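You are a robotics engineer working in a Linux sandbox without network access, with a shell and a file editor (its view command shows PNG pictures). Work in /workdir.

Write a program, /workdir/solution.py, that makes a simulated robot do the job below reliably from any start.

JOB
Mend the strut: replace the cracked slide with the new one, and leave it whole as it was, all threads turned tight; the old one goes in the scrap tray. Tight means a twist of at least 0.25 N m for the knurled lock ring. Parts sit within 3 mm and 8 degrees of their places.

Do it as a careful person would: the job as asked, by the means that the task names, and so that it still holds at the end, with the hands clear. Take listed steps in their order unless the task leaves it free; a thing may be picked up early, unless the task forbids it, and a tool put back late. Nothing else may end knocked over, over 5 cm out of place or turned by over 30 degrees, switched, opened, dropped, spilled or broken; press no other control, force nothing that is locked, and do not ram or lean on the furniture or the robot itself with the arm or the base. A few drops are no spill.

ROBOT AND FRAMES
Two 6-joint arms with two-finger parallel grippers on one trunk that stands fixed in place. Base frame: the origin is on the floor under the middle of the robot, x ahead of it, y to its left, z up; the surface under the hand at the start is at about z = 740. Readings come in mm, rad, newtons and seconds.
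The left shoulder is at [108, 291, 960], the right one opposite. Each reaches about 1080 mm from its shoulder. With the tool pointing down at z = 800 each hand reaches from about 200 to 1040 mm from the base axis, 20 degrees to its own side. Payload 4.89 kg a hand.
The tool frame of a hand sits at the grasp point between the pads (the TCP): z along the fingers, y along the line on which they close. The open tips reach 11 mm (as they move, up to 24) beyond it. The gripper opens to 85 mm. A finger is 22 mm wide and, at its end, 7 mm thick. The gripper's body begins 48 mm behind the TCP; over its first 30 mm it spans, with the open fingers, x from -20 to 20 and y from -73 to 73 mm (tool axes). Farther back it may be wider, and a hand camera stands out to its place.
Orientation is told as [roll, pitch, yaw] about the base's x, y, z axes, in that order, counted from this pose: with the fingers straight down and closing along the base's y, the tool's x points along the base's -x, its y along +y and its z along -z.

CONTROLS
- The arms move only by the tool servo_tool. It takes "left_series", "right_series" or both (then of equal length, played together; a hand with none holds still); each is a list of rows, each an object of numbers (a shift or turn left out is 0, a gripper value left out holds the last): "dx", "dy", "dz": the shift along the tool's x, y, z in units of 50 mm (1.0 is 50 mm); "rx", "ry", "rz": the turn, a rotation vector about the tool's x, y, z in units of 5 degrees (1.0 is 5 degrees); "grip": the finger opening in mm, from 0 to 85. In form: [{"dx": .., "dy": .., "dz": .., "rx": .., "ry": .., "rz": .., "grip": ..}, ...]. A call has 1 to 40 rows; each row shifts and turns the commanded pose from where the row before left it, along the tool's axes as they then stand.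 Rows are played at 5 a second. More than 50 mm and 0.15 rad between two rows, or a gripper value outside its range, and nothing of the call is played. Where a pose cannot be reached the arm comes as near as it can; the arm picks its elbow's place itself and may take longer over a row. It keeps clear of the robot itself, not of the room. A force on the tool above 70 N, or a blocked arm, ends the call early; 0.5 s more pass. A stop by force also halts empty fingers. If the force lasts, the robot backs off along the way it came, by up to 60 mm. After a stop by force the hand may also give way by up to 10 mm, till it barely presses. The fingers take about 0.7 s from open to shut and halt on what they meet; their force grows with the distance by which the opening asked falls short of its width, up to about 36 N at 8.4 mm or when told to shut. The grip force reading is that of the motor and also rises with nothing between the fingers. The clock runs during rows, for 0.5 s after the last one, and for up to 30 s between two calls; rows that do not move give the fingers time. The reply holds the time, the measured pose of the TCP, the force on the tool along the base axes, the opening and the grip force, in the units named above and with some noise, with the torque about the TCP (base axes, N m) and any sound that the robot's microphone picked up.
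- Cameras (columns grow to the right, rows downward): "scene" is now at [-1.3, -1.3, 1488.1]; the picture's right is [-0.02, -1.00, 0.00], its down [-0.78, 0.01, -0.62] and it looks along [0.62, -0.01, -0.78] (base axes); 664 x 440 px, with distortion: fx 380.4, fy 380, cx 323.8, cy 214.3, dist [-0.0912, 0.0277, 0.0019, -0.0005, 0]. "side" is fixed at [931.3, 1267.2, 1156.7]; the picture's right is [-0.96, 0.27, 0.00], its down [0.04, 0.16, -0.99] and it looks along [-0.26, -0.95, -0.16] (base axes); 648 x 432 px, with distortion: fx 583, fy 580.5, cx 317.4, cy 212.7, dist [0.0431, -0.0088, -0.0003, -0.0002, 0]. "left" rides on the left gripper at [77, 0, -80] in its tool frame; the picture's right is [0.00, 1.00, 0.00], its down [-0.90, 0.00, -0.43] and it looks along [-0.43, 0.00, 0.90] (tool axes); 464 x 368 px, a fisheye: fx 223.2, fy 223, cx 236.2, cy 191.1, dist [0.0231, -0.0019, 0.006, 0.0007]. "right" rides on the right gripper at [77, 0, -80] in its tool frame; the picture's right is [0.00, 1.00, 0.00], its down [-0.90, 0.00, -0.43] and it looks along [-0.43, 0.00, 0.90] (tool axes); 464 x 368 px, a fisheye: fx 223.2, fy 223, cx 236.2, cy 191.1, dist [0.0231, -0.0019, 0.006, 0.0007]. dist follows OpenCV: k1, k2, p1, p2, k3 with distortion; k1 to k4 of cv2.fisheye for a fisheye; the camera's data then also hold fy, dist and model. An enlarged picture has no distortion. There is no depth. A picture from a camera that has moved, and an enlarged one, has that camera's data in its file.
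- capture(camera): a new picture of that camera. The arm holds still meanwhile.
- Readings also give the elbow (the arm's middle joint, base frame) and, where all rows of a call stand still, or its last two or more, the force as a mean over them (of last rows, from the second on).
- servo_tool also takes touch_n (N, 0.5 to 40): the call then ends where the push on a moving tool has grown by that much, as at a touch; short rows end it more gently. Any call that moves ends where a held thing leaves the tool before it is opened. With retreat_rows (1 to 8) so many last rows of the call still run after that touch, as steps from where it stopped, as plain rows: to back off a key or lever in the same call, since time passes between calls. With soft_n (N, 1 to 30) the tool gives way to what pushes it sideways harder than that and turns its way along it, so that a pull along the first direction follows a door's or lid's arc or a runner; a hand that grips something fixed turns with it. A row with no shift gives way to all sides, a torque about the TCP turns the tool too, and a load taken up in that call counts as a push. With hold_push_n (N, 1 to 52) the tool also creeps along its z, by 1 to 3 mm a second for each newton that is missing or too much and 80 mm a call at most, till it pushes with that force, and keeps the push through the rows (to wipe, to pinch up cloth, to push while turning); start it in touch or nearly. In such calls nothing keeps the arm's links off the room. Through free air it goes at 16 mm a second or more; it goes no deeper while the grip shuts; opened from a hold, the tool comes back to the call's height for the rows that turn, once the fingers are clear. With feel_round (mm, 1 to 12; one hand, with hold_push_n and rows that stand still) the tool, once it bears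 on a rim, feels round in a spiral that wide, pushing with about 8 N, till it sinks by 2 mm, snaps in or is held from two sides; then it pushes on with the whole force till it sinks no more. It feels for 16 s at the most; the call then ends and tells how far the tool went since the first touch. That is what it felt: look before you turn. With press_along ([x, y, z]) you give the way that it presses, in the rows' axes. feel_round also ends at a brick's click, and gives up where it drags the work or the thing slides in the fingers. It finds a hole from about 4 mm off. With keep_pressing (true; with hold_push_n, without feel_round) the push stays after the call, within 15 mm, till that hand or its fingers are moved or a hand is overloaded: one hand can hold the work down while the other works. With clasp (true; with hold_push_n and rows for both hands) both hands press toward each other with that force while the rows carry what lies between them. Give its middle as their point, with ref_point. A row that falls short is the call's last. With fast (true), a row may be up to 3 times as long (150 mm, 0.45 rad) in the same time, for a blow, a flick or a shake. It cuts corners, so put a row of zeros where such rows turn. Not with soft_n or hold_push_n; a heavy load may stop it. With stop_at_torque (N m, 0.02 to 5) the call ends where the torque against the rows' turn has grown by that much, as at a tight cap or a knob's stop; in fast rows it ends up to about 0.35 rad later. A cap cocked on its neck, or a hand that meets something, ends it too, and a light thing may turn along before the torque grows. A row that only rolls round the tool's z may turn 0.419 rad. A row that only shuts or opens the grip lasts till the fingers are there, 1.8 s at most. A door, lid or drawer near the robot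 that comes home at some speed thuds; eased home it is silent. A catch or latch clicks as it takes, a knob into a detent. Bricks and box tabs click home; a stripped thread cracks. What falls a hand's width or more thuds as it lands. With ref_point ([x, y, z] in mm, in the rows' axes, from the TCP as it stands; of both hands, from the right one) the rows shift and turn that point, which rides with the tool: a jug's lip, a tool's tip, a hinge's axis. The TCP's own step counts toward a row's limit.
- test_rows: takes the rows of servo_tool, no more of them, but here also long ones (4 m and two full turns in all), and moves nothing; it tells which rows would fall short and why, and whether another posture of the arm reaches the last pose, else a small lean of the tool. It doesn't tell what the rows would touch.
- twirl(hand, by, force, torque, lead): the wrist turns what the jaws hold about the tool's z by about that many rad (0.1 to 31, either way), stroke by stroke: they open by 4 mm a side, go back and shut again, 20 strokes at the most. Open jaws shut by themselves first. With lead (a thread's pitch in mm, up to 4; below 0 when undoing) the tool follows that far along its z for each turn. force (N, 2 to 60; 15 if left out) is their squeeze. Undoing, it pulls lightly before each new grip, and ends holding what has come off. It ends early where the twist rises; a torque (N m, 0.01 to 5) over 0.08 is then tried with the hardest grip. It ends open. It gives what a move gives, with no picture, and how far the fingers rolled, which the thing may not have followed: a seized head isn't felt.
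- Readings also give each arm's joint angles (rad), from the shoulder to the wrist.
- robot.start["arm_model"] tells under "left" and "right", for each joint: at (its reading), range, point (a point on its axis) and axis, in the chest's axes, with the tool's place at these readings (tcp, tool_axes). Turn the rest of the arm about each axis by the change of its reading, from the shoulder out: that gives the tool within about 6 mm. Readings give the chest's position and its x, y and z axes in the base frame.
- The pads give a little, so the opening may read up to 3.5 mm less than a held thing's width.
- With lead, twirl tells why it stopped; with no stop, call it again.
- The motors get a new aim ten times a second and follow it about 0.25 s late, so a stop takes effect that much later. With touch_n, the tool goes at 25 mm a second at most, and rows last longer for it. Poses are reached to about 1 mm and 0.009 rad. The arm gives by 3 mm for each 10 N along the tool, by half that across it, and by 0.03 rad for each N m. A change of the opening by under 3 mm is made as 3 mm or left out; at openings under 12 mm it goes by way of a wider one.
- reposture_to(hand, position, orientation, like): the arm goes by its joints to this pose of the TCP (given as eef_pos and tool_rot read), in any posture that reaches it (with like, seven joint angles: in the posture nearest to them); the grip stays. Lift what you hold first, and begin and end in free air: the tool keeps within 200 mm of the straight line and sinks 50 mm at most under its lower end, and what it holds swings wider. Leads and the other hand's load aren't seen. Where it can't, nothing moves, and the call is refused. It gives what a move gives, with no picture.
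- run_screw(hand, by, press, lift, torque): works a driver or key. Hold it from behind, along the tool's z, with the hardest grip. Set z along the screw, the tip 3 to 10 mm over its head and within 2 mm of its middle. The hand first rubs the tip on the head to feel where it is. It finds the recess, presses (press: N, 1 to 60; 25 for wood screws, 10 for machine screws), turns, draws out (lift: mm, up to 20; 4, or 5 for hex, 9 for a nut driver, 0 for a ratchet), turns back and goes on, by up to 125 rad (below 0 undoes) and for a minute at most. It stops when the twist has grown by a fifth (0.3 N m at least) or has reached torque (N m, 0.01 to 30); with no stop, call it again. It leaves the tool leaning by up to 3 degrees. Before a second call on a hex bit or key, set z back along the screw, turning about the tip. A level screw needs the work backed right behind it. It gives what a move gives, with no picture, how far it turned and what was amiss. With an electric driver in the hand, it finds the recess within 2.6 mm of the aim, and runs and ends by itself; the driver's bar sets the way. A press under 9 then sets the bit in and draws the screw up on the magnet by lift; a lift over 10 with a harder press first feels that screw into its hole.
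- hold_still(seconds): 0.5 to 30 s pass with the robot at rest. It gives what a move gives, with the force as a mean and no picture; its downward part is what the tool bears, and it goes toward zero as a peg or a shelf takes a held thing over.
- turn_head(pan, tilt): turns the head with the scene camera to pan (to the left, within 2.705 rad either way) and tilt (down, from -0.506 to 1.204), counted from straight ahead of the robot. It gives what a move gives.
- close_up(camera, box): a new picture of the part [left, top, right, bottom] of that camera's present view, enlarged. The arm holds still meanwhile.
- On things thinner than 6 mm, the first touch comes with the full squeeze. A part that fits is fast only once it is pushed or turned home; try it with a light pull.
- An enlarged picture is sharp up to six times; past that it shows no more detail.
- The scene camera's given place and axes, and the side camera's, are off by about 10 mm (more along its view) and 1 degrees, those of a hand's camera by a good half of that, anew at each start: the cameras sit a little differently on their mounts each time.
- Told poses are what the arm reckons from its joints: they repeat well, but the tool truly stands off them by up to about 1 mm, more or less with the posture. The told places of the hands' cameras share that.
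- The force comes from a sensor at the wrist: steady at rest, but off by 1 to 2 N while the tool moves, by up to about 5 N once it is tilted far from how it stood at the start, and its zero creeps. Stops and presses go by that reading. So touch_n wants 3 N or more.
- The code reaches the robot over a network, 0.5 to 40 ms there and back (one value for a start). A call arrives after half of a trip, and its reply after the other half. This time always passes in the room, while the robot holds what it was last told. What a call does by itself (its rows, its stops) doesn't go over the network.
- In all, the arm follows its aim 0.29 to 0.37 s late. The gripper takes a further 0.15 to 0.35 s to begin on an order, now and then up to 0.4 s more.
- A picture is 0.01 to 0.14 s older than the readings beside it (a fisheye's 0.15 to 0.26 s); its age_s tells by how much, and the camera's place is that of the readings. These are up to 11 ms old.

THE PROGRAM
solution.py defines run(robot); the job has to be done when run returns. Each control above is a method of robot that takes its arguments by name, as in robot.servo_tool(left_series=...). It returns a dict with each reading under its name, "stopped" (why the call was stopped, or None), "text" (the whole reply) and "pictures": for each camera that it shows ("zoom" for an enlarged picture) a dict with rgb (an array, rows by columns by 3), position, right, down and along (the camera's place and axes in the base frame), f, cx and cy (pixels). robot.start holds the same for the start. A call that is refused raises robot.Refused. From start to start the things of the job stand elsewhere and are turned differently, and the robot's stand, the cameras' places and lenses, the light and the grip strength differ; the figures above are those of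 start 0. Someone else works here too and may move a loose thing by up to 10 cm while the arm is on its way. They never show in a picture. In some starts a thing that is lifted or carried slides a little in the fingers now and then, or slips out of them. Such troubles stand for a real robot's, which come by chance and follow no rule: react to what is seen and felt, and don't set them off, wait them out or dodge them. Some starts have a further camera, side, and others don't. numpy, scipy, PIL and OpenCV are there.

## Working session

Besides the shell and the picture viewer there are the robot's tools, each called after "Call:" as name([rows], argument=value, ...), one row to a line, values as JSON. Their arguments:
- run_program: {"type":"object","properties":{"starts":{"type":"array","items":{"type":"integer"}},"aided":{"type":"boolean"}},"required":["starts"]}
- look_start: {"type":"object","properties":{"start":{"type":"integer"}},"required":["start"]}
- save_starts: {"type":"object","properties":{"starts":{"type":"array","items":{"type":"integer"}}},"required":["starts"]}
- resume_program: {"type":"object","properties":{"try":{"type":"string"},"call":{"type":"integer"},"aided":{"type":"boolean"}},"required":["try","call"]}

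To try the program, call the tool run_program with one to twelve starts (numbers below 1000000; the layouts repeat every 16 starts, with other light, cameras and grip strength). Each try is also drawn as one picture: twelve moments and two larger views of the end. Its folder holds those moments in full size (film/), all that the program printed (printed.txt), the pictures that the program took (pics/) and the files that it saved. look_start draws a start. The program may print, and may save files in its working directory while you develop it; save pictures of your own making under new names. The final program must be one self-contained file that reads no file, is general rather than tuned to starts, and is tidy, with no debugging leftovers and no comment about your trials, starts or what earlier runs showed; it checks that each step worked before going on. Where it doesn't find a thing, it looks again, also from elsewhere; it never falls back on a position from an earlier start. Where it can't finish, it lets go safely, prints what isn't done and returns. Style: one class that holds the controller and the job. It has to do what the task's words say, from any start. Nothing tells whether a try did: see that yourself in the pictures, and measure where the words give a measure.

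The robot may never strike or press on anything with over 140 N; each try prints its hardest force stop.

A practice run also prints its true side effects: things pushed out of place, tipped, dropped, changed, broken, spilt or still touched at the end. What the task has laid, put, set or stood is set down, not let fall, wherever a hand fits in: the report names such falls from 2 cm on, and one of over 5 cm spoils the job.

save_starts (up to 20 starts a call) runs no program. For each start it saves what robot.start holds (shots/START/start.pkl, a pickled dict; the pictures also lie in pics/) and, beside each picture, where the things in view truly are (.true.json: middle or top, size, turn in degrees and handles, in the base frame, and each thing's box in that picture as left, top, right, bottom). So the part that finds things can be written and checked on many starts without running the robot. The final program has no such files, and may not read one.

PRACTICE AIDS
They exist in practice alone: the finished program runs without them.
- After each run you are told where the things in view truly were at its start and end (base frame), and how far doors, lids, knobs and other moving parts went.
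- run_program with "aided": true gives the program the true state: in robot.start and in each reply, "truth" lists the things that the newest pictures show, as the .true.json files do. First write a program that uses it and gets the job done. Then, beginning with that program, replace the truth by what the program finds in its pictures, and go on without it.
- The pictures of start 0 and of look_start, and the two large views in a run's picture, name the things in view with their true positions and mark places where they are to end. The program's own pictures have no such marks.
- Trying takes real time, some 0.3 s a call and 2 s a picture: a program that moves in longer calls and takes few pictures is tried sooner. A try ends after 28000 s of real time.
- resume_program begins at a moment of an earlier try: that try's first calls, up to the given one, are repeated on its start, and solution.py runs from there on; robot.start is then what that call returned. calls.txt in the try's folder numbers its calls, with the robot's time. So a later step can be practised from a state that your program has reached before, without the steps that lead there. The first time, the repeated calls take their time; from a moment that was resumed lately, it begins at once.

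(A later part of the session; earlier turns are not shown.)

```bash
cd /workdir; cat src/c_models.py src/e_survey.py
```

```text
# ---------------------------------------------------------------- the things

BENCH = 740
FAR_EDGE = -340  # of the bench, in the strut's frame; the arms stay on this side of it
SEATS = {"stand": (0, 0, 0), "old slide": (0, 0, 52), "new slide": (0, 0, 52), "tube": (30, 0, 68),
         "pin": (30, 0, 68), "spacer": (0, 0, 82), "collar": (0, 0, 104), "ring": (0, 0, 118), "cap": (0, 0, 140)}
SLIDE = [rod(16.8, 0, 30), rod(12.5, -0.1, 30.1), *[rod(3.6, y, y + 5.05, axis=1, at=(30, 0, 16)) for y in (-9.65, 4.6)],
         box((16.8, 43.9), (4.7, 9.55), (0.5, 29.3)), box((16.8, 43.9), (-9.55, -4.7), (0.5, 29.3)),
         box((16.8, 44), (-9.4, 9.4), (0.4, 6.5))]
BODIES = {
    "stand": [box((-60, 260), (-50, 50), (0, 11.8)), box((-24.5, 24.5), (-29.6, 29.6), (12, 38)),
              rod(11, 38, 158.5), lathe([(11, 158.5), (9, 162.3)]), rod(14, 46, 52),
              box((180, 238.6), (-19.7, 19.7), (12, 57)), box((231, 238.6), (-19.7, 19.7), (57, 71.8)),
              box((180, 230.8), (12, 19.7), (57, 69)), box((180, 230.8), (-19.7, -12), (57, 69)),
              *[rod(4, 11.8, 12.2, at=(x, y, 0)) for x in (-48, 248) for y in (-38, 38)],
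              *[rod(3.8, 38, 38.5, at=(x, y, 0)) for x in (-17, 17) for y in (-22, 22)]],
    "old slide": SLIDE,
    "new slide": SLIDE,
    "tube": [box((-11.8, 17), (-3.85, 3.85), (-9.9, 9.9)), lathe([(11, 17), (13.8, 21), (13.8, 46), (11, 50)], axis=0),
             rod(11, 50, 200, axis=0), rod(3.5, -4, 4, axis=1)],
    "pin": [lathe([(1.6, -15), (3, -13), (3, 10)], axis=1), rod(8.1, 10, 13.1, axis=1, sides=8),
            rod(5.5, 13.1, 20, axis=1), lathe([(8.1, 20), (8.1, 35.1), (7, 36.2)], axis=1, sides=8)],
    "spacer": [lathe([(14.6, 0), (15.1, 1.5), (15.1, 20.8), (14.6, 22.3)]), rod(12.4, -0.1, 22.4)],
    "collar": [rod(15.5, 0, 14), rod(12.5, -0.1, 14.1), box((-36, -15.5), (-2.9, 2.9), (0.3, 13.7))],
    "ring": [rod(18.4, 0, 16), rod(12.5, -0.1, 16.1)],
    "cap": [rod(15.35, 0, 25), lathe([(15.35, 25), (11, 29.2)]), box((-9.6, 9.6), (-3.9, 3.9), (29.2, 54))],
    "tray": [box((-75, 75), (-60, 60), (0, 4)), *[box((-75, 75), (y, y + 3), (0, 30)) for y in (-60, 57)],
             *[box((x, x + 3), (-60, 60), (0, 30)) for x in (-75, 72)]],
    "leaflet": [np.vstack([box((-210, 210), (0, -193), [0]), box((-210, 210), (-140, -193), [265])])],
}
SHAPES = {name: shape(*bodies, spacing=1 if name not in ("tray", "leaflet") else 3) for name, bodies in BODIES.items()}
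SHAPES["tube"] = shape(*BODIES["tube"], most=30)  # its polished shaft mirrors the mat and must not outweigh the tongue
STACK = ["old slide", "tube", "pin", "spacer", "collar", "ring", "cap"]
MENDED = ["new slide", *STACK[1:]]
WHOLE = shape(*[corners + SEATS[name] for name in ["stand", *STACK] for corners in BODIES[name]])
UPRIGHTS = shape(*BODIES["stand"][1:])


def places(xs, ys):
    return np.array(list(product(xs, ys)), float)


def circle(radius, count=12):
    return rod(radius, 0, 0, sides=count)[:count, :2]


PATTERNS = {
    "stand": [("blue", 34, places((-19, 0, 19), (-23, 23))), ("gold", 126, circle(9, 6)), ("dark", 160, circle(6, 6)),
              ("wood", 12, places((-48, 70, 110, 150, 200, 248), (-40, 40))),
              ("mat", 0, np.vstack([places(range(-40, 260, 50), (-68, 68)), places((-80, 285), (-30, 0, 30))]))],
    "tray": [("red", 28, np.vstack([places((-70, 70), range(-50, 51, 25)), places(range(-50, 51, 25), (-55, 55))])),
             ("red", 5, places((-40, 0, 40), (-25, 25))),
             ("mat", 20, np.vstack([places((-92, 92), (-40, 0, 40)), places((-50, 0, 50), (-77, 77))]))],
    "leaflet": [("pale", 10, places(range(-200, 201, 25), [-5])), ("pale", 130, places((-202, -105, 0, 105, 202), [-66])),
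                ("pale", 255, places(range(-200, 201, 25), [-129])), ("mat", 0, places(range(-200, 201, 25), [14])),
                ("mat", 0, places((-228, 228), (-5, -25)))],
}


# ---------------------------------------------------------------- the arm

DOWN = np.diag([-1.0, 1.0, -1.0, 1.0])


def grasps(point, width, depths, yaws=(0,), pitches=(0,), axis=UP, turns=(0,)):
    """Grasps in a part's frame that pinch the point, so deep between the fingers, also turned about the part's axis."""
    return [Grasp(turned(frame(point, yaw, pitch) @ DOWN @ frame((0, 0, -depth)), np.zeros(3), np.array(axis), turn), width)
            for pitch in pitches for depth in depths for yaw in yaws for turn in turns]


def around(step):
    return sorted(range(-180, 180, step), key=abs)


def both_ways(*yaws):
    return list(dict.fromkeys((sign * yaw + half) % 360 for yaw in yaws for sign in (1, -1) for half in (0, 180)))


def pinches(point, width, yaws=around(20)):
    """Grasps from all sides, for a part that lies the wrong way."""
    return [grasp for depth in (20, 13) for grasp in grasps(point, width, [depth], yaws, around(12))]


def slide_part(colour):
    return Part(colour, (13, 0, 15), 90, (150, 150), [(0, 0), (9.5, 90), (9.5, -90)],
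                grasps((34, 0, 19), 19.2, [12], pitches=(25, 18, 32)),
                pinches((0, 0, 15), 33.6, both_ways(0, 13, 26)) + pinches((13.5, 0, 15), 61, both_ways(90, 78, 66)))


PARTS = {
    "old slide": slide_part("grey"),
    "new slide": slide_part("dark"),
    "tube": Part("pale", (94, 0, 0), 250, (124, 92), [(1, 0)],
                 grasps((62, 0, 0), 22, (15.5, 17.5, 19), pitches=(15, 21, 8), axis=(1, 0, 0), turns=(13, -13)),
                 [grasp for x in (90, 120, 62, 150)
                  for grasp in grasps((x, 0, 0), 22, (15.5, 19), (0, 180), (0, 15, -15), (1, 0, 0), range(-100, 101, 10))]),
    "pin": Part("gold", (0, 14, 0), 80, (-30, 104), [(0, 0), (0, -90)],
                grasps((0, 28, 0), 15.2, [21.5], [-90], (-15, -8, -22)),
                pinches((0, 26, 0), 15.2, (90, -90))),
    "spacer": Part("pale", (0, 0, 11), 70, (-92, 100), [(0, 0), (0, 90)],
                   grasps((0, 0, 16), 29.6, [18.5], around(30)), pinches((0, 0, 11), 29.6)),
    "collar": Part("pale", (-10, 0, 7), 85, (110, 152), [(0, 0), (-20, 90), (-20, -90)],
                   grasps((0, 0, 7), 30.5, [18.5], (0, 180, 30, -30, 150, -150)),
                   pinches((0, 0, 7), 30.5, both_ways(0, 18, 36)) + pinches((-10, 0, 7), 51.5, both_ways(90, 78))),
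    "ring": Part("gold", (0, 0, 8), 70, (40, 152), [(0, 0), (0, 90)],
                 grasps((0, 0, 8), 38, [16.5], around(30)), pinches((0, 0, 8), 38)),
    "cap": Part("dark", (0, 0, 24), 90, (-62, 160), [(0, 0), (0, 90), *[(pitch, 90) for pitch in (30, -30, 60, -60, 90)]],
                grasps((0, 0, 13), 30.5, [13], around(30)), pinches((0, 0, 15), 30.5)),
}
ROUND = ("spacer", "ring")
SYMMETRY = {"spacer": 5, "ring": 5, "cap": 180}  # turns about their axis that don't show
LENGTHWISE = {"tube": 0, "pin": 1}  # the axis of the parts that lie on their side
SAG = frame(roll=-3.5)  # of the pin in its holes
SKEW = 20       # of the tube to the fork while the tongue's corner finds the slot
POST_TOP = 162
PITCH = 1.5     # of the ring's thread
THREAD = 4      # how far above its seat the ring is free of the thread
UNFAST = {"ring": THREAD, "cap": 3}  # the parts that have to be made fast, and how high they stand before that
TIGHT = 0.36    # N m, with a margin over what the job asks
GAPE = 14       # how much wider than a part the fingers open
LEAN = 38       # how far the hand may lean when it sets a part down
HOVER = 60      # how high above a grasp the hand stops to look
BEARINGS = (180, 155, 130, 105)  # from the post, for carrying parts up and down beside it
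CELL = 2.5      # of the map of the bench
MAP = 560       # how far it reaches from the post
SURE = 0.5      # the share of a part's outline that leaves no doubt
FOUND = 0.3     # the share of a part's outline that has to show


def resting(name, rest):
    """A part's pose when it lies on the plane z = 0 with that (pitch, roll) and has its middle over the origin."""
    pose = frame(pitch=rest[0], roll=rest[1])
    pose[:3, 3] = -apply(pose, PARTS[name].middle)
    pose[2, 3] -= lowest(SHAPES[name], pose)
    return pose


def close_range(name):
    """The middle and the size of the piece of a part that a close picture should show."""
    return ((18, 0, 0), 90) if name == "tube" else (PARTS[name].middle, PARTS[name].size + 10)


def entry(fork, depth, aside=0, skew=0):
    """The tube's pose with the lower half of its tongue so deep in the fork, and its far end above the cradle."""
    return fork @ frame((43.9 - depth, aside, 28), skew, -4) @ frame((11.8, 0, 0))


def finger_reach(width):
    """How far the tips stand out beyond the TCP."""
    return 24.5 - 0.0024 * (width - 10) ** 2


@lru_cache
def gripper(width):
    tip, half = finger_reach(width), width / 2
    side = [box((-11, 11), (half, half + 7.5), (tip - 37.5, tip)),
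            np.vstack([box((-8, 8), (half + 7, half + 11), [tip - 14]), box((-13, 13), (half + 7, half + 22), [tip - 38])]),
            np.vstack([box((-18, 18), (half + 1, half + 28), [tip - 40]), box((-20, 20), (5, 60 + half / 3), [-65])])]
    body = np.vstack([box((-20, 20), (-42, 42), [-48]), box((-38, 38), (-42, 42), (-95, -130))])
    housing = box((-57, -30), (-16, 16), (-84, -122))
    return shape(*side, *[corners * [1, -1, 1] for corners in side], body, housing, spacing=5)


def placing(name, goal, hold, width):
    """The hand's pose for setting a part down at the goal: leaning no further than it may, and off the ground."""
    tool = goal @ inv(hold)
    if name == "tube":
        slant = np.arctan2(tool[:3, 2] @ np.cross(goal[:3, 0], UP), -tool[2, 2])
        tool = turned(tool, goal[:3, 3], goal[:3, 0], np.degrees(slant))
    lean, _ = lean_and_spin(tool)
    if np.degrees(norm(lean)) > LEAN:
        tool = turned(tool, apply(goal, PARTS[name].middle), lean / norm(lean), LEAN - np.degrees(norm(lean)))
    ground, part, hand = (lowest(*thing) for thing in
                          ((SHAPES[name], goal), (SHAPES[name], tool @ hold), (gripper(round(width)), tool)))
    return frame((ground - min(part, hand - 0.8)) * UP) @ tool


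def lowest(body, pose):
    return min(apply(pose, solid.corners)[:, 2].min() for solid in body.solids)


def within(body, pose, points, margin=0):
    """Which points lie over the base plate of a posed shape."""
    plate = body.solids[0].corners
    return np.all(np.abs(apply(inv(pose), points) - plate.mean(0))[..., :2] < np.ptp(plate, axis=0)[:2] / 2 + margin, axis=-1)


def posture(tool, axis, side):
    """The last joint's angle and balls (x, y, z, radius) round the arm's links, or None if the pose is out of reach."""
    tip, along = tool[:3, 3], tool[:3, 2]
    wrist = tip - 242 * along
    x, y = (wrist - axis)[:2]
    if np.hypot(x, y) < 230 or min(norm(tip[:2]), norm(wrist[:2])) < 300:
        return None
    swing = np.arctan2(y, x) + side * np.arcsin(134 / np.hypot(x, y))
    ahead, left = np.array([np.cos(swing), np.sin(swing), 0]), np.array([-np.sin(swing), np.cos(swing), 0])
    link = np.cross(along, left)
    if norm(link) < 0.3:
        return None
    link /= norm(link)
    bend = wrist - 100 * link
    forearm_end = bend + side * 127 * left
    out, up = (forearm_end - axis) @ ahead, forearm_end[2] - axis[2]
    span = np.hypot(out, up)
    if not 200 < span < 808 or out < 60:
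        return None
    rise = np.arctan2(up, out) + np.arccos((425 ** 2 + span ** 2 - 392 ** 2) / (2 * 425 * span))
    elbow = axis + 425 * (np.cos(rise) * ahead + [0, 0, np.sin(rise)]) - side * 7 * left
    forearm = (forearm_end - elbow) / 392
    links = [(elbow, forearm_end, 16, 44), (forearm_end - 70 * forearm, forearm_end + 9 * forearm, 4, 64),
             (forearm_end, bend, 6, 46), (bend - 20 * link, wrist, 6, 46), (wrist - 20 * along, tip - 140 * along, 6, 46),
             (*apply(tool, [(83, 0, -96), (55, 0, -108)]), 2, 26)]
    balls = np.vstack([np.linspace([*start, radius], [*end, radius], count) for start, end, count, radius in links])
    return np.arctan2(link @ tool[:3, 1], -link @ tool[:3, 0]), balls


def gap(points, body, pose):
    """At least so far are the points from a posed shape; it counts up to 40 mm."""
    points, least = apply(inv(pose), points), 40.0
    for solid in body.solids:
        near = points[norm(points - solid.centre, axis=1) < solid.radius + least]
        if len(near):
            least = min(least, (near @ solid.planes[:, :3].T + solid.planes[:, 3]).max(1).min())
    return least


def ball_gap(balls, body, pose):
    """The distance between balls (x, y, z, radius) and the edges and faces of a posed shape."""
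    centres = apply(inv(pose), balls[:, :3])
    distance = body.tree.query(centres, distance_upper_bound=100)[0]
    for solid in body.solids:
        if norm(centres - solid.centre, axis=1).min() < solid.radius + 100:
            normals, offsets = solid.planes[:, :3], solid.planes[:, 3]
            heights = centres @ normals.T + offsets
            feet = centres - heights.max(1, keepdims=True) * normals[heights.argmax(1)]
            over_face = (feet @ normals.T + offsets).max(1) < 0.01
            distance = np.minimum(distance, np.where(over_face, heights.max(1), np.inf))
    return (distance - balls[:, 3]).min()


def dots(body, pose, most=400):
    """Points along a posed shape's edges."""
    return apply(pose, body.points[::len(body.points) // most + 1])


def servo_row(before, after, grip):
    step = untwist(inv(before) @ after)
    row = dict(zip(("dx", "dy", "dz", "rx", "ry", "rz"), np.r_[step[:3] / 50, np.degrees(step[3:]) / 5].round(6).tolist()))
    return row if grip is None else dict(row, grip=float(grip))


def lean_and_spin(tool):
    """A tool's orientation as a turn about the vertical, followed by a lean away from straight down."""
    axis = np.cross([0, 0, -1], tool[:3, 2])
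    lean = axis / max(norm(axis), 1e-9) * np.arccos(np.clip(-tool[2, 2], -1, 1))
    upright = twist(np.r_[0, 0, 0, -lean]) @ tool @ DOWN
    return lean, np.arctan2(upright[1, 0], upright[0, 0])

    # ------------------------------------------------------------ getting to know the bench

    def at(self, *point):
        return apply(self.strut, point)

    def heading(self):
        return yaw_of(self.strut)

    def park_arm(self, hand):
        """Draws an arm back and aside, as far as it stays on the robot's side of the bench."""
        self.use(hand)
        for y in range(275 if self.strut is None else 450, 150, -25):
            place = (345, self.side() * y, 1250)
            if self.strut is None or apply(inv(self.strut), place)[1] > FAR_EDGE + 150:
                break
        self.go(frame(place) @ DOWN, grip=85)

    def find_strut(self):
        """Finds the strut and the leaflet with the head's camera, and chooses the arm."""
        picture = self.robot.start["pictures"]["scene"]
        for pan, tilt in ((0, 0.85), (0.45, 0.8), (-0.45, 0.8), (0, 0.6), (None, None)):
            views = [dict(picture, pose=camera_pose(picture), hand=[], gain=balance(picture["rgb"]))]
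            score, pose = sweep(views, PATTERNS["stand"], (700, 0, BENCH), 700, range(0, 360, 5))[0]
            if score > 0.55:
                break
            if pan is None:
                raise RuntimeError("the strut is not in sight")
            self.park_arm("left")
            self.park_arm("right")
            self.robot.turn_head(pan=pan, tilt=tilt)
            picture = self.robot.capture(camera="scene")["pictures"]["scene"]
        self.strut = self.poses["stand"] = pose
        self.poses["leaflet"] = sweep(views, PATTERNS["leaflet"], pose[:3, 3], 500, range(0, 360, 4))[0][1]
        idle, busy = ("right", "left") if pose[1, 3] > 0 else ("left", "right")
        self.park_arm(idle)
        self.use(busy)
        self.glance()
        self.gain = None

    def fit_strut(self, views, slack):
        """Refines the strut's pose together with the camera's place on its mount."""
        self.strut, mount = refine(views, WHOLE, self.strut, [], [10, 10, 0.7, 0.001, 0.001, 0.05], self.strut, slack,
                                   np.array([6, 6, 6, 0.012, 0.012, 0.012]))
        self.remount(views, mount)
        self.poses.update({name: self.seat(name) for name in ["stand", *STACK]})
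        self.poses["pin"] = self.seat("pin") @ SAG

    def remount(self, views, correction):
        self.mount = self.mount @ correction
        for view in views:
            view["pose"] = view["pose"] @ correction

    def seat(self, name):
        return self.strut @ frame(SEATS[name])

    def survey(self):
        """Measures the strut, calibrates the hand's camera on it, and maps the bench. Returns the wide pictures."""
        views = [self.look_at(self.at(90, 0, 50), 400, self.heading() + turn) for turn in (90, 0, -90, 180)]
        views = [view for view in views if view]
        if len(views) < 2:
            raise RuntimeError("the arm can't get over the strut")
        rows, seen = [], []
        for view in views:
            _, pose = sweep([view], PATTERNS["stand"], self.at(0, 0, 0), 70, self.heading() + np.arange(-24, 25, 2), cell=2)[0]
            pose, _ = refine([view], WHOLE, pose, [], [5, 5, 5, 0.01, 0.01, 0.05], pose, 4)
            rows.append(np.c_[np.eye(2), -view["pose"][:2, :2]])
            seen.append(pose)
        solution = np.linalg.lstsq(np.vstack(rows), np.concatenate([pose[:2, 3] for pose in seen]), rcond=None)[0]
        self.strut = frame((*solution[:2], BENCH), yaw_of(np.mean(seen, axis=0)))
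        self.remount(views, frame((*solution[2:], 0)))
        self.fit_strut(views, 5)
        wide = [self.look_at(self.at(u, 40, 0), 450, self.heading() + turn) for u, turn in ((380, 0), (-200, -90))]
        wide = views + [view for view in wide if view]
        self.find_furniture("leaflet", wide)
        self.find_furniture("tray", wide)
        near = [self.look_at(self.at(*point), distance, self.heading() + turn, size, pitch)
                for point, distance, turn, size, pitch in (((200, 0, 50), 220, -90, 170, 0), ((10, 0, 90), 230, -90, 200, -20),
                                                           ((10, 0, 90), 230, 0, 200, -5), ((20, 0, 90), 240, 90, 200, 15))]
        near = [view for view in near if view]
        before = self.mount
        self.fit_strut(views + near, 2)
        for view in wide[len(views):]:
            view["pose"] = view["pose"] @ inv(before) @ self.mount
        if edge_scores(near, WHOLE, self.strut, [], STILL, 0.5)[0] < 0.25:
            raise RuntimeError("the strut does not look as expected")
        self.map_mat(wide)
        return wide

    def find_furniture(self, name, views):
        score, pose = sweep(views, PATTERNS[name], self.at(0, -50, 0), 450, range(0, 360, 3), cell=4)[0]
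        if score > 0.5:
            self.poses[name], _ = refine(views, SHAPES[name], pose, self.things(name), [5, 5, 0, 0, 0, 0.05], pose, 4)
        return score > 0.5

    def map_mat(self, views):
        """Maps the bench's top, and for each place on it how far the bare mat reaches from there."""
        grid = apply(self.strut, plane_grid((0, 0, 0), MAP, CELL))
        bare = np.nan_to_num(colour_at(views, "mat", grid)).max(0) > 0.6
        bare = np.pad(bare[1:-1, 1:-1], 1).astype(np.uint8)
        self.room = CELL * cv2.distanceTransform(bare, cv2.DIST_L2, 5)
        rim = max(cv2.findContours(bare, cv2.RETR_EXTERNAL, cv2.CHAIN_APPROX_SIMPLE)[0], key=cv2.contourArea)
        self.bench = cv2.erode(cv2.fillConvexPoly(np.zeros_like(bare), cv2.convexHull(rim), 1), np.ones((9, 9)))
```

```bash
cd /workdir; cat src/d_motion.py src/a_geometry.py
```

```text
class Mender:
    """Drives one arm through the job."""

    def __init__(self, robot):
        self.robot = robot
        self.reading = robot.start
        self.hand = "left"
        self.aim = self.tool()
        self.settled = 1
        self.mount = np.eye(4)
        self.lens = None
        self.gain = None
        self.strut = None
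        self.poses = {}
        self.held = None
        self.hold = np.eye(4)
        self.held_width = 0
        self.fast = set()
        self.doubted = set()
        self.blocked = []
        self.force_zero = np.zeros(3)
        self.room = None
        self.bench = None

    # ------------------------------------------------------------ readings

    def read(self, name):
        return np.array(self.reading[f"{self.hand}_{name}"], float)

    def tool(self):
        pose = frame(self.read("eef_pos"), *np.degrees(self.read("tool_rot"))[::-1])
        return pose @ DOWN

    def width(self):
        return float(self.read("gripper_width"))

    def use(self, hand):
        self.hand, self.settled = hand, 1
        self.aim = self.tool()

    # ------------------------------------------------------------ planning

    def side(self):
        return 1 if self.hand == "left" else -1

    def shoulder(self):
        return np.array(self.reading["chest position"]) + [60, self.side() * 420, 0]

    def posture(self, tool):
        return posture(tool, self.shoulder(), self.side())

    def things(self, *left_out):
        return [(SHAPES[name], pose) for name, pose in self.poses.items() if name not in (self.held, *left_out)]

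    def clear(self, tool, width, margin, left_out=(), load=None, edge=FAR_EDGE):
        """Whether the arm reaches the pose, with the hand and its load (shape, pose in the hand) clear of all else."""
        arm = self.posture(tool)
        if arm is None or abs(arm[0]) > 2.98 or (arm[1][:, 2] - arm[1][:, 3]).min() < BENCH + 10:
            return False
        hand = gripper(round(width))
        points = np.vstack([dots(hand, tool), *([dots(load[0], tool @ load[1], 200)] if load else [])])
        if points[:, 2].min() < self.strut[2, 3] + min(margin, 10):
            return False
        if (apply(inv(self.strut), arm[1][:, :3])[:, 1] - arm[1][:, 3]).min() < edge:
            return False
        for body, pose in self.things(*left_out):
            wide = 6 if body is SHAPES["leaflet"] else 0
            if (ball_gap(arm[1], body, pose) < margin + wide or gap(points, body, pose) < margin + wide
                    or gap(dots(body, pose), hand, tool) < margin):
                return False
        return True

    def way(self, start, goal, step=35, turn=0.12):
        """Poses along a straight way; the hand turns the way round that its last joint allows."""
        ends = []
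        for tool in (start, goal):
            lean, spin = lean_and_spin(tool)
            arm = self.posture(tool)
            swing = np.arctan2(*(tool[:3, 3] - self.shoulder())[1::-1])
            near = swing - (arm[0] if arm else 0)
            ends.append(np.r_[tool[:3, 3], lean, near + (spin - near + np.pi) % (2 * np.pi) - np.pi])
        change = ends[1] - ends[0]
        count = int(max(norm(change[:3]) / step, norm(change[3:]) / turn)) + 1
        return [twist(p[:6]) @ frame(yaw=np.degrees(p[6])) @ DOWN for p in np.linspace(*ends, count + 1)[1:]]

    def route(self, goal):
        """Up, across and down again, as low as the things on the way allow; None if there is no such way."""
        load = (SHAPES[self.held], self.hold) if self.held else None

        def free(start, end, margin):
            return all(self.clear(pose, self.width(), margin(pose[:3, 3]), load=load, edge=-np.inf)
                       for pose in self.way(start, end, 20))

        def across(place):
            return min(20 if load else 12, 0.3 * norm(place - self.aim[:3, 3]) - 3, 0.3 * norm(place - goal[:3, 3]) + 1)

        if not self.clear(goal, self.width(), 1, load=load):
            return None
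        step, extras = goal[2, 3] - self.aim[2, 3], (0, 30, 60, 100, 150, 210, 280)
        level = [(max(step, 0) + extra, max(-step, 0) + extra) for extra in extras]
        for rises in level + sorted(product(extras, extras), key=sum):
            first, second = (frame(rise * UP) @ pose for rise, pose in zip(rises, (self.aim, goal)))
            legs = [(self.aim, first, lambda _: -3), (first, second, across), (second, goal, lambda _: 1)]
            legs = [leg for leg in legs if norm(untwist(inv(leg[0]) @ leg[1])) > 1e-3]
            if all(free(*leg) for leg in legs):
                return [pose for start, end, _ in legs for pose in self.way(start, end)]
        return None

    # ------------------------------------------------------------ moving

    def play(self, poses, grip=None, rest=2, **options):
        """Leads the hand through the poses. Returns why it was stopped, or None."""
        poses = [*poses, *[poses[-1] if poses else self.aim] * rest]
        for first in range(0, len(poses), 40):
            batch = poses[first:first + 40]
            rows = [servo_row(before, pose, grip) for before, pose in zip([self.aim, *batch], batch)]
            self.reading = self.robot.servo_tool(**{self.hand + "_series": rows}, **options)
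            self.aim = batch[-1]
            stopped = self.follow_aim("hold_push_n" in options)
            if "snap" in self.reading["text"]:
                self.fast.add("cap")
            if self.held and "left the tool" in str(stopped):
                raise RuntimeError(f"the {self.held} has left the fingers")
            if stopped:
                return stopped
        return None

    def follow_aim(self, crept):
        """Keeps track of the commanded pose, which the rows count from."""
        tool = self.tool()
        force = tool[:3, :3].T @ self.force()
        loaded = norm(force) > 6
        if loaded:
            tool = tool @ frame(-force * [0.15, 0.15, 0.3])
        error = untwist(inv(self.aim) @ tool)
        stopped = self.reading["stopped"]
        if not stopped and not crept and (norm(error[:3]) > 5 or norm(error[3:]) > 0.06):
            stopped = "fell short"
        if stopped or crept:
            self.aim, self.settled = tool, 1
        elif not loaded:
            self.settled = min(self.settled + 1, 5)
            self.aim = self.aim @ twist(error / self.settled)
        return stopped

    def go(self, goal, step=35, turn=0.12, **options):
        return self.play(self.way(self.aim, goal, step, turn), **options)

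    def spin(self, goal, step, **options):
        """Turns the hand about its own axis in steps of that many rad, and then settles at the goal."""
        way = self.way(self.aim, goal, turn=step)
        angles = np.cumsum([untwist(inv(a) @ b)[5] for a, b in zip([self.aim, *way], way)])
        return self.play([*[self.aim @ frame(yaw=np.degrees(angle)) for angle in angles], goal], rest=1, **options)

    def shift(self, by, step=35, **options):
        return self.go(frame(by) @ self.aim, step, **options)

    def grip(self, width):
        return self.play([], grip=width, rest=1)

    def travel(self, goal):
        poses = self.route(goal)
        stopped = "there is no free way" if poses is None else self.play(poses)
        if stopped:
            raise RuntimeError(stopped)

    def force(self):
        return self.read("ft_force") - self.force_zero

    def ease(self, goal, force, step):
        """Goes straight to the goal until the hand meets that force. Returns by how much it is short of the goal."""
        way = goal[:3, 3] - self.aim[:3, 3]
        if self.go(goal, step, touch_n=force, rest=1):
            self.play([])
            self.check_grip()
        return (goal - self.tool())[:3, 3] @ way / max(norm(way), 1e-6)

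    def eased_off(self, goal, way):
        """The goal, shifted across the way by as much as the hand is being pushed aside."""
        force, way = self.force(), way / norm(way)
        return frame(np.clip(0.15 * (force - way * (force @ way)), -1.5, 1.5)) @ goal

    def feed(self, by, forces, step, slack):
        """Shifts the hand with these forces in turn, yielding sideways. Returns whether it got within slack of the end."""
        goal = frame(by) @ self.aim
        for force in forces:
            if self.ease(goal, force, step) < slack:
                return True
            goal = self.eased_off(goal, by)
        return False

    def check_grip(self):
        if self.held and self.width() < self.held_width - 5:
            raise RuntimeError(f"the {self.held} has left the fingers")

    # ------------------------------------------------------------ looking

    def view(self, picture):
        pose = camera_pose(picture) @ self.mount
        hand = [(gripper(round(self.width())), self.tool())]
        if self.gain is None:
            self.gain = balance(picture["rgb"])
        return dict(picture, pose=pose, hand=hand, gain=self.gain, edges=edge_maps(picture["rgb"]))

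    def glance(self):
        picture = self.robot.capture(camera=self.hand)["pictures"][self.hand]
        self.lens = dict(picture, pose=inv(self.tool()) @ camera_pose(picture))
        return self.view(picture)

    def eye(self, tool):
        return tool @ self.lens["pose"] @ self.mount

    def zoom(self, point, size):
        """An enlarged picture of about size mm round a point."""
        seen = apply(inv(self.eye(self.tool())), point)
        half = np.clip(self.lens["f"] * np.arctan2(size / 2, norm(seen)), 32, 150)
        limit = np.array(self.lens["rgb"].shape[1::-1])
        middle = np.clip(project(self.lens, seen), half, limit - half)
        corners = np.r_[middle - half, middle + half].astype(int).tolist()
        return self.view(self.robot.close_up(camera=self.hand, box=corners)["pictures"]["zoom"])

    def viewpoint(self, point, distance, yaw, pitch=0, roll=0):
        """The tool's pose that has the point before its camera, in the clear part of the picture."""
        tool = frame(yaw=yaw, pitch=pitch, roll=roll) @ DOWN
        tool[:3, 3] = point - apply(self.eye(tool), distance * np.array([0, -0.2, 0.98]))
        return tool

    def look_at(self, point, distance, yaw, size=None, pitch=0):
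        """A picture of the point from above, leaning toward the robot if it has to; None if the arm can't get there."""
        tool = self.viewpoint(point, distance, yaw, pitch)
        x, y = (point - self.shoulder())[:2]
        for lean in (0, 12, 24, 36):
            poses = self.route(turned(tool, point, np.array([y, -x, 0]) / np.hypot(x, y), lean))
            if poses is not None and not self.play(poses):
                return self.zoom(point, size) if size else self.glance()
        return None
"""Mend the strut: swap the cracked slide for the new one and put the strut together again.

Lengths are in mm, poses are 4 x 4 matrices. The strut's frame has its origin on the bench under
the post, x along the brace tube and z up; the pin's knob is on its +y side.
"""
from collections import Counter, namedtuple
from functools import lru_cache
from itertools import groupby, islice, product

import cv2
import numpy as np
from numpy.linalg import inv, norm
from scipy.spatial import ConvexHull, cKDTree
from scipy.spatial.transform import Rotation

Shape = namedtuple("Shape", "points tangents faces sharp solids tree")
Solid = namedtuple("Solid", "corners planes centre radius")
Part = namedtuple("Part", "colour middle size spot rests fitting loose")
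Grasp = namedtuple("Grasp", "pose width")

UP = np.array([0.0, 0.0, 1.0])
STILL = np.zeros((1, 3))  # a list of shifts that moves nothing


# ---------------------------------------------------------------- geometry

def frame(shift=(0, 0, 0), yaw=0, pitch=0, roll=0):
    pose = np.eye(4)
    pose[:3, :3] = Rotation.from_euler("xyz", [roll, pitch, yaw], degrees=True).as_matrix()
    pose[:3, 3] = shift
    return pose


def twist(step):
    """The pose of a shift step[:3] with a rotation vector step[3:]."""
    pose = np.eye(4)
    pose[:3, :3] = Rotation.from_rotvec(step[3:]).as_matrix()
    pose[:3, 3] = step[:3]
    return pose


def untwist(pose):
    return np.r_[pose[:3, 3], Rotation.from_matrix(pose[:3, :3]).as_rotvec()]


def apply(pose, points):
    return np.asarray(points, float) @ pose[:3, :3].T + pose[:3, 3]


def yaw_of(pose):
    return np.degrees(np.arctan2(pose[1, 0], pose[0, 0]))


def turned(pose, point, axis, degrees):
    """The pose turned about an axis through a point."""
    return frame(point) @ twist(np.r_[0, 0, 0, np.radians(degrees) * axis]) @ frame(-point) @ pose


def angle_between(a, b):
    return np.degrees(np.arctan2(norm(np.cross(a, b)), a @ b))


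def best(matches):
    """The (score, pose) with the highest score."""
    return max(matches, key=lambda match: match[0])


def box(xs, ys, zs):
    return np.array(list(product(xs, ys, zs)), float)


def lathe(profile, axis=2, at=(0, 0, 0), sides=40):
    """Corners of a convex body of revolution; the profile lists (radius, place along the axis)."""
    angles = (np.arange(sides) + 0.5) * 2 * np.pi / sides
    rings = [np.c_[r * np.cos(angles), r * np.sin(angles), np.full(sides, h)] for r, h in profile]
    return np.roll(np.vstack(rings), axis + 1, axis=1) + at


def rod(radius, low, high, **where):
    return lathe([(radius, low), (radius, high)], **where)


def shape(*bodies, spacing=1.0, most=400):
    """A union of convex bodies, with points sampled along all their edges, at most so many on each."""
    points, tangents, faces, solids = [], [], [], []
    for corners in bodies:
        hull = ConvexHull(corners)
        normals = hull.equations[:, :3]
        for i, (simplex, neighbours) in enumerate(zip(hull.simplices, hull.neighbors)):
            for k, j in enumerate(neighbours):
                if j > i and normals[i] @ normals[j] < 0.9999:
                    a, b = corners[np.delete(simplex, k)]
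                    count = min(max(1, round(norm(b - a) / spacing)), most)
                    points.append(a + np.outer((np.arange(count) + 0.5) / count, b - a))
                    tangents += [(b - a) / norm(b - a)] * count
                    faces += [normals[[i, j]]] * count
        centre = corners.mean(0)
        solids.append(Solid(corners, np.unique(hull.equations.round(5), axis=0), centre,
                            norm(corners - centre, axis=1).max()))
    points, faces = np.vstack(points), np.array(faces)
    sharp = (faces[:, 0] * faces[:, 1]).sum(1) < 0.8
    return Shape(points, np.array(tangents), faces, sharp, solids, cKDTree(points))


def hidden(points, eye, things):
    """Which points the (shape, pose) things hide from the eye."""
    mask = np.zeros(len(points), bool)
    for body, pose in things:
        back = inv(pose)
        start = apply(back, points)
        rays = apply(back, eye) - start
        reach = norm(rays, axis=1)
        rays /= reach[:, None]
        for solid in body.solids:
            near = np.flatnonzero(~mask & (norm(np.cross(solid.centre - start, rays), axis=1) < solid.radius))
            slope = rays[near] @ solid.planes[:, :3].T
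            height = start[near] @ solid.planes[:, :3].T + solid.planes[:, 3] + 0.02
            cut = -height / np.where(np.abs(slope) < 1e-9, 1e-9, slope)
            enter = np.where(slope < 0, cut, 0).max(1, initial=0)
            leave = np.minimum(np.where(slope >= 0, cut, np.inf).min(1, initial=np.inf), reach[near])
            mask[near] = leave > enter
    return mask
```

```bash
cd /workdir; cat dev/dev.py; cat dev/s.sh; cat dev/x3.py dev/x4.py dev/x5.py dev/cfg.py; cat dev/resume.py; ls runs | tail -30
```

```text
# ================= dev helpers
import pickle, time, builtins, traceback
LOG=None
ZERO=np.zeros((368,464,3),np.uint8)
def print(*a,**k): builtins.print(*a,**k,file=LOG,flush=True)
np.set_printoptions(precision=2,suppress=True,linewidth=200)
TN={'old slide':'cracked slide','new slide':'new slide','tube':'brace tube','pin':'brace pin','spacer':'spacer sleeve','collar':'strap collar','ring':'knurled lock ring','cap':'eye cap','tray':'scrap tray','leaflet':'strut leaflet'}
def ypr(T): return Rotation.from_matrix(T[:3,:3]).as_euler('xyz',degrees=True)[::-1].round(1)
class Dev(Mender):
    def __init__(s,robot):
        super().__init__(robot); s.views=[]; s.T={}; s.tag=''; s.note(robot.start)
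        for f in ('capture','close_up'):
            def wrap(g):
                def h(**k):
                    r=g(**k); s.note(r); return r
                return h
            try: setattr(robot,f,wrap(getattr(robot,f)))
            except Exception as e: print('nowrap',e)
    def note(s,r):
        for t in r.get('truth',[]) or []:
            if 'centre' in t: s.T[t['name']]=t
    def view(s,picture):
        v=super().view(picture)
        with open('views.pkl','ab') as f: pickle.dump(dict(picture,tool=s.tool(),width=s.width(),tag=s.tag,mount=s.mount,gain=s.gain,poses=dict(s.poses),held=s.held,hold=s.hold,truth=dict(s.T),strut=s.strut),f)
        return v
    def truth(s,*names):
        for n in names:
            t=s.T.get(TN[n])
            if t: print('   T',n,apply(inv(s.strut),t['centre']).round(1),round((t['yaw']-s.heading())%360-180,1),t['tilt'])
    def rel(s,T):
        t=inv(s.strut)@T; return f'{t[:3,3].round(1)} {ypr(t)}'
    def log(s,tag):
        r=s.reading
        extra=[l for l in r['text'].split('\n') if not l.startswith(('t:','left','right','chest','head','truth','stops so'))]
        print(f"{r['t']:.1f} {tag}: p",s.rel(s.tool()@DOWN) if s.strut is not None else '','F',((s.strut[:3,:3].T if s.strut is not None else np.eye(3))@s.read('ft_force')).round(1),'Mz',s.read('ft_torque')[2],'w',s.width(),' | '.join(x[:70] for x in extra))
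    def save(s): pass
    def match(s,*a):
        r=super().match(*a); s.M=(getattr(s,'M',[])+[r[0]])[-2:]; return r
    def look_in_hand(s):
        h=s.hold
        try: return super().look_in_hand()
        finally:
            d=untwist(inv(frame((0,0,15)))@s.hold@inv(h)@frame((0,0,15))); d[3:]*=57.3
            if max(s.M)<0.5 or norm(d[:3])>3 or norm(d[3:])>4: print(f'    inhand {s.held}',np.round(s.M,2),d.round(1))
    def sight(s,n,v):
        r=super().sight(n,v)
        if not r: print('    NOT THERE',n)
        elif n in s.poses and s.T.get(TN[n]): print('    sight',n,s.rel(s.poses[n]),s.err(n,s.poses[n]))
        return r
    def hunt(s,n,*a):
        super().hunt(n,*a); print('    HUNT',n,s.rel(s.poses[n]),s.err(n,s.poses[n]))
    def rearrange(s,n):
        print('    rearrange',n); return super().rearrange(n)
    def stroke(s,n,*a):
        r=super().stroke(n,*a)
        if r: print('    STROKE',n)
        return r
    def match_on_post(s,n,*a):
        r=super().match_on_post(n,*a); print(f'    post {n} {r[0]:.2f} {s.rel(r[1])}',s.err(n,r[1])); return r
    def match_loose(s,n,*a):
        r=super().match_loose(n,*a); print(f'    loose {n} {r[0]:.2f} {s.rel(r[1])}',s.err(n,r[1])); return r
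    def err(s,n,P):
        t=s.T.get(TN[n]); c={'tube':(94,0,0),'pin':(0,10.7,0),'collar':(-10.3,0,7),'cap':(0,0,27),'old slide':(13.7,0,15),'new slide':(13.7,0,15)}.get(n,PARTS[n].middle)
        if not t: return ''
        return f"err {(s.strut[:3,:3].T@(apply(P,c)-t['centre'])).round(1)} {(yaw_of(P)-t['yaw'])%360-180:.0f} tilt {t['tilt']}"
    def recover(s):
        s.log('  RECOVER held %s'%s.held); return super().recover()
    def ease(s,goal,force,step):
        r=super().ease(goal,force,step)
        if r>1.5: s.log(f'  ease f{force} short {r:.1f}')
        return r
    def attempt(s,step,name):
        print(f"== {s.reading['t']:.0f}s {step.__name__} {name}"); s.tag=step.__name__+' '+name
        s.states.append(dict(t=s.reading['t'],step=s.tag,hand=s.hand,strut=s.strut,mount=s.mount,gain=s.gain,lens=dict(s.lens,rgb=ZERO),poses=dict(s.poses),room=s.room.astype(np.uint8),bench=s.bench,aim=s.aim,fast=set(s.fast))); pickle.dump(s.states,open('states.pkl','wb'))
        try: return super().attempt(step,name)
        finally: s.save()
    states=[]
    def restore(s,blob):
        import zlib,base64
        d=pickle.loads(zlib.decompress(base64.b64decode(blob))); d.pop('t'); d.pop('step'); s.__dict__.update(d)
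        if s.room.shape[0]==201:
            r=np.zeros((449,449),np.uint8); r[24:425,24:425]=cv2.resize(s.room,(401,401)); s.room=r
            rim=max(cv2.findContours((r>0).astype(np.uint8),cv2.RETR_EXTERNAL,cv2.CHAIN_APPROX_SIMPLE)[0],key=cv2.contourArea)
            s.bench=cv2.erode(cv2.fillConvexPoly(np.zeros_like(r),cv2.convexHull(rim),1),np.ones((9,9)))
    def play(s,*a,**k):
        try: r=super().play(*a,**k)
        except RuntimeError: s.log('  play LOST '); raise
        t=s.reading['text']
        if 'heard' in t or 'leant' in t or (r and ('touch_n' not in k or 'changed by as much' not in r)): s.log('  play '+str(r)[:110])
        return r

def guarded(m,f):
    global LOG; LOG=open('log.txt','w'); t0=time.process_time()
    try: f()
    except Exception as e: print(traceback.format_exc()); builtins.print('FAILED',repr(e)[:100])
    m.save(); import resource; print('cpu',round(time.process_time()-t0),'t',m.reading['t'],'rss',resource.getrusage(0).ru_maxrss//1024)
def _ms(s,n,*a):
    r=Mender.match_seated(s,n,*a); print(f'    seated {n} {r[0]:.2f} {s.rel(r[1])}',s.err(n,r[1])); return r
Dev.match_seated=_ms
def _th(s,*a):
    r=Mender.twist_home(s,*a); print('    twirl',r,s.reading['stopped']); return r
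Dev.twist_home=_th
def _hk(s,*a):
    r=Mender.hook_tongue(s,*a)
    if not r: print('    HOOK MISS')
    return r
Dev.hook_tongue=_hk
#!/bin/bash
# short logs: only what is out of the ordinary
cd /workdir; for r in "$@"; do python3 dev/short.py $r ${N:-12}; done
def run(robot):
    m=Dev(robot); guarded(m,m.work)
def run(robot):
    m=Dev(robot); m.restore(BLOB); guarded(m,m.mend)
def run(robot):
    m=Dev(robot); m.restore(BLOB)
    def get(n):
        for _ in range(4):
            try:
                m.tag='get '+n; m.fetch(n,m.seat(n)); return True
            except RuntimeError as e:
                print('  !',n,e)
                if "can't" in str(e) and _>0: return False
                try: m.recover()
                except RuntimeError as e: print('  !!',e)
        return False
    def f():
        names=list(NAMES); t0=m.reading['t']
        for k,(b,off) in enumerate(TRIALS):
            if not names or m.reading['t']>t0+LIMIT: break
            n=names[k%len(names)]
            if not get(n): names.remove(n); print('GIVEUP',n); continue
            seat=m.seat(n); over=frame(UP*(m.at(0,0,POST_TOP+18)-seat[:3,3])[2])@seat
            try: m.bring(over)
            except RuntimeError as e: print('  ! bring',e); m.recover(); continue
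            m.shift((m.strut@frame(yaw=b))[:3,0]*off); place=m.tool()[:3,3]
            m.play([],grip=m.width()+20,rest=8); m.held=None; m.poses.pop(n); m.T.pop(TN[n],None)
            m.shift(60*UP); m.look_at(m.at(-60,30,0),450,m.heading()); robot.capture(camera='scene')
            t=m.T.get(TN[n]); p=apply(inv(m.strut),t['centre']).round() if t else None
            print(f"DROP {m.reading['t']:.0f} {n} bearing {b} off {off} ->",p,t and t['tilt'])
            if p is not None and p[2]<-30: names.remove(n); continue
            try: m.tag='hunt '+n; m.hunt(n,place); print('  found',m.rel(m.poses[n]),m.err(n,m.poses[n]))
            except RuntimeError as e: print('  ! hunt',e); names.remove(n)
            m.save()
    guarded(m,f)
NAMES=['ring','spacer','collar','cap']; LIMIT=900
TRIALS=[(180,85),(155,85),(180,85),(130,85),(180,50),(180,35),(180,20),(180,50),(180,35),(180,20),(180,50),(180,35),(180,20),(180,50),(180,35),(180,20)]
# usage: python3 dev/resume.py RUN "step name"  -> writes dev/state.py (BLOB), prints call number
import sys,pickle,zlib,base64,re
S=pickle.load(open(f'/workdir/runs/{sys.argv[1]}/states.pkl','rb')); d=[x for x in S if x['step']==sys.argv[2]][int(sys.argv[3]) if len(sys.argv)>3 else 0]
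open('/workdir/dev/state.py','w').write('BLOB=%r\n'%base64.b64encode(zlib.compress(pickle.dumps(d,4))).decode())
L=open(f'/workdir/runs/{sys.argv[1]}/calls.txt').read().split('\n')
print(d['t'],[l[:60] for l in L if any(abs(float(x)-d['t'])<0.11 for x in re.findall(r'(\d+\.\d+) s',l))])
037_start3
037_start9
038_start14
039_start1
039_start10
039_start11
039_start13
039_start15
039_start17
039_start18
039_start4
039_start5
039_start6
039_start7
039_start8
040_start13
041_start4
042_start4
043_start17
043_start36
043_start37
043_start38
043_start39
043_start40
043_start41
043_start42
043_start43
043_start44
043_start45
043_start46
```

```bash
cd /workdir; grep -n -i "ring" runs/043_start40/log.txt | head -70 | cut -c1-220
```

```text
12:== 88s remove ring
13:    post ring 0.61 [ -0.1   0.1 118. ] [0. 0. 0.] err [ 1.1 -0.2 -0.8] 0 tilt 0
14:    sight ring [ -0.1   0.1 118. ] [0. 0. 0.] err [ 1.1 -0.2 -0.8] 0 tilt 0
17:ring: the ring has left the fingers
18:169.6   RECOVER held ring: p [-84.5  -0.2 127. ] [0.2 0.  0.1] F [-0.6 -0.1  0.7] Mz 0.04 w 0.0 heard: thud | stopped in row 6 (right hand): the held thing left the tool; the comma
19:    loose ring 0.61 [-98.6  29.8  -0.3] [-0.  -0.2  0.9] err [ 1.6 -0.8 -1.2] 34 tilt 180
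20:    loose ring 0.58 [-98.6  29.8  -0.3] [180.    0.2  -0.9] err [ 1.6 -0.8 -1.2] -146 tilt 180
21:    loose ring 0.12 [-114.6   29.3   18.9] [92.7 -0.1 90.5] err [-6.4 -0.9  9.9] 127 tilt 180
22:    loose ring 0.13 [-98.3  29.7  19.6] [-96.6  -0.1  91.1] err [-6.   0.1 10.6] -63 tilt 180
23:    HUNT ring [-98.6  29.8  -0.3] [-0.  -0.2  0.9] err [ 1.6 -0.8 -1.2] 34 tilt 180
79:== 569s install ring
80:    loose ring 0.55 [-98.7  30.1   0.1] [-0.  -0.2  0.5] err [ 1.5 -0.5 -0.8] 34 tilt 180
81:    sight ring [-98.7  30.1   0.1] [-0.  -0.2  0.5] err [ 1.5 -0.5 -0.8] 34 tilt 180
82:    post ring 0.58 [  0.2  -0.2 118.1] [0.  0.1 0. ] err [ 0.4 -0.6 -0.7] 35 tilt 180
83:    sight ring [  0.2  -0.2 118.1] [0.  0.1 0. ] err [ 0.4 -0.6 -0.7] 35 tilt 180
84:ring: the ring does not get tight
86:== 804s install ring
87:ring: the ring does not get tight
89:== 1002s install ring
90:ring: the ring does not get tight
92:== 1201s install ring
93:ring: the ring does not get tight
95:== 1410s install ring
96:ring: the ring does not get tight
98:== 1607s install ring
99:ring: the ring does not get tight
101:== 1806s install ring
102:ring: the ring does not get tight
104:== 2002s install ring
105:ring: the ring does not get tight
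116:RuntimeError: too many tries with the ring
```

```bash
cd /workdir; for r in runs/0[3-4]*; do [ -f $r/log.txt ] && echo "$r $(awk '/== .*install ring/{f=1} f&&/sight ring/{print $0}' $r/log.txt | sed 's/  */ /g' | awk '{printf "%s | ", $0}' | sed 's/sight ring//g; s/\[0\. 0\. 0\.\]//g' | grep -o '\[[^]]*1[12][0-9]\.[0-9 ]*\]' | tr '\n' ' ')"; done | tail -50; grep -l "tilt 180" runs/*/log.txt | while read f; do echo $f $(grep "tilt 180" $f | awk '{print $2,$3}' | sed 's/ [0-9\[].*//' | sort | uniq -c | tr '\n' ' '); done
```

```text
runs/030_start10 
runs/034_start4 
runs/035_start4 
runs/036_start4 
runs/037_start0 
runs/037_start11 
runs/037_start12 
runs/037_start13 
runs/037_start14 
runs/037_start2 
runs/037_start3 
runs/037_start9 
runs/039_start1 
runs/039_start10 
runs/039_start11 
runs/039_start13 
runs/039_start15 
runs/039_start17 
runs/039_start18 
runs/039_start4 
runs/039_start5 
runs/039_start6 
runs/039_start7 
runs/039_start8 
runs/040_start13 
runs/041_start4 
runs/042_start4 
runs/043_start17 
runs/043_start36 [ -0. -0. 121.9] [ -0.3 -0.1 118.1] 
runs/043_start37 [ -0.3 -0.1 122.7] [ -0.2 0.1 118. ] 
runs/043_start38 [ 0. -0.2 122.6] [ -0. -0.3 118. ] 
runs/043_start39 [ 0.2 -0.2 123. ] [ -0. -0.4 118.1] 
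runs/043_start40 [ 0.2 -0.2 118.1] 
runs/043_start41 [ -0.2 -0.1 123. ] [ -0.1 0. 117.9] 
runs/043_start42 [ -0.1 -0.1 123. ] [ 0. -0. 118.1] 
runs/043_start43 [ 0.1 -0.4 123. ] [ 0.1 -0.2 118.1] 
runs/043_start44 [ -0.2 -0.1 123.1] [ -0. 0.2 118.1] 
runs/043_start45 [ -0.3 -0.1 123.3] [ -0.2 0. 118.1] 
runs/043_start46 [ -0.2 -0.1 122.4] [ -0. 0.2 118. ] 
runs/023_start5/log.txt 185 ring
runs/025_start3/log.txt 1 [-118.8 -39.1 2 collar 5 ring
runs/039_start4/log.txt 2 tube
runs/043_start40/log.txt 9 ring
```

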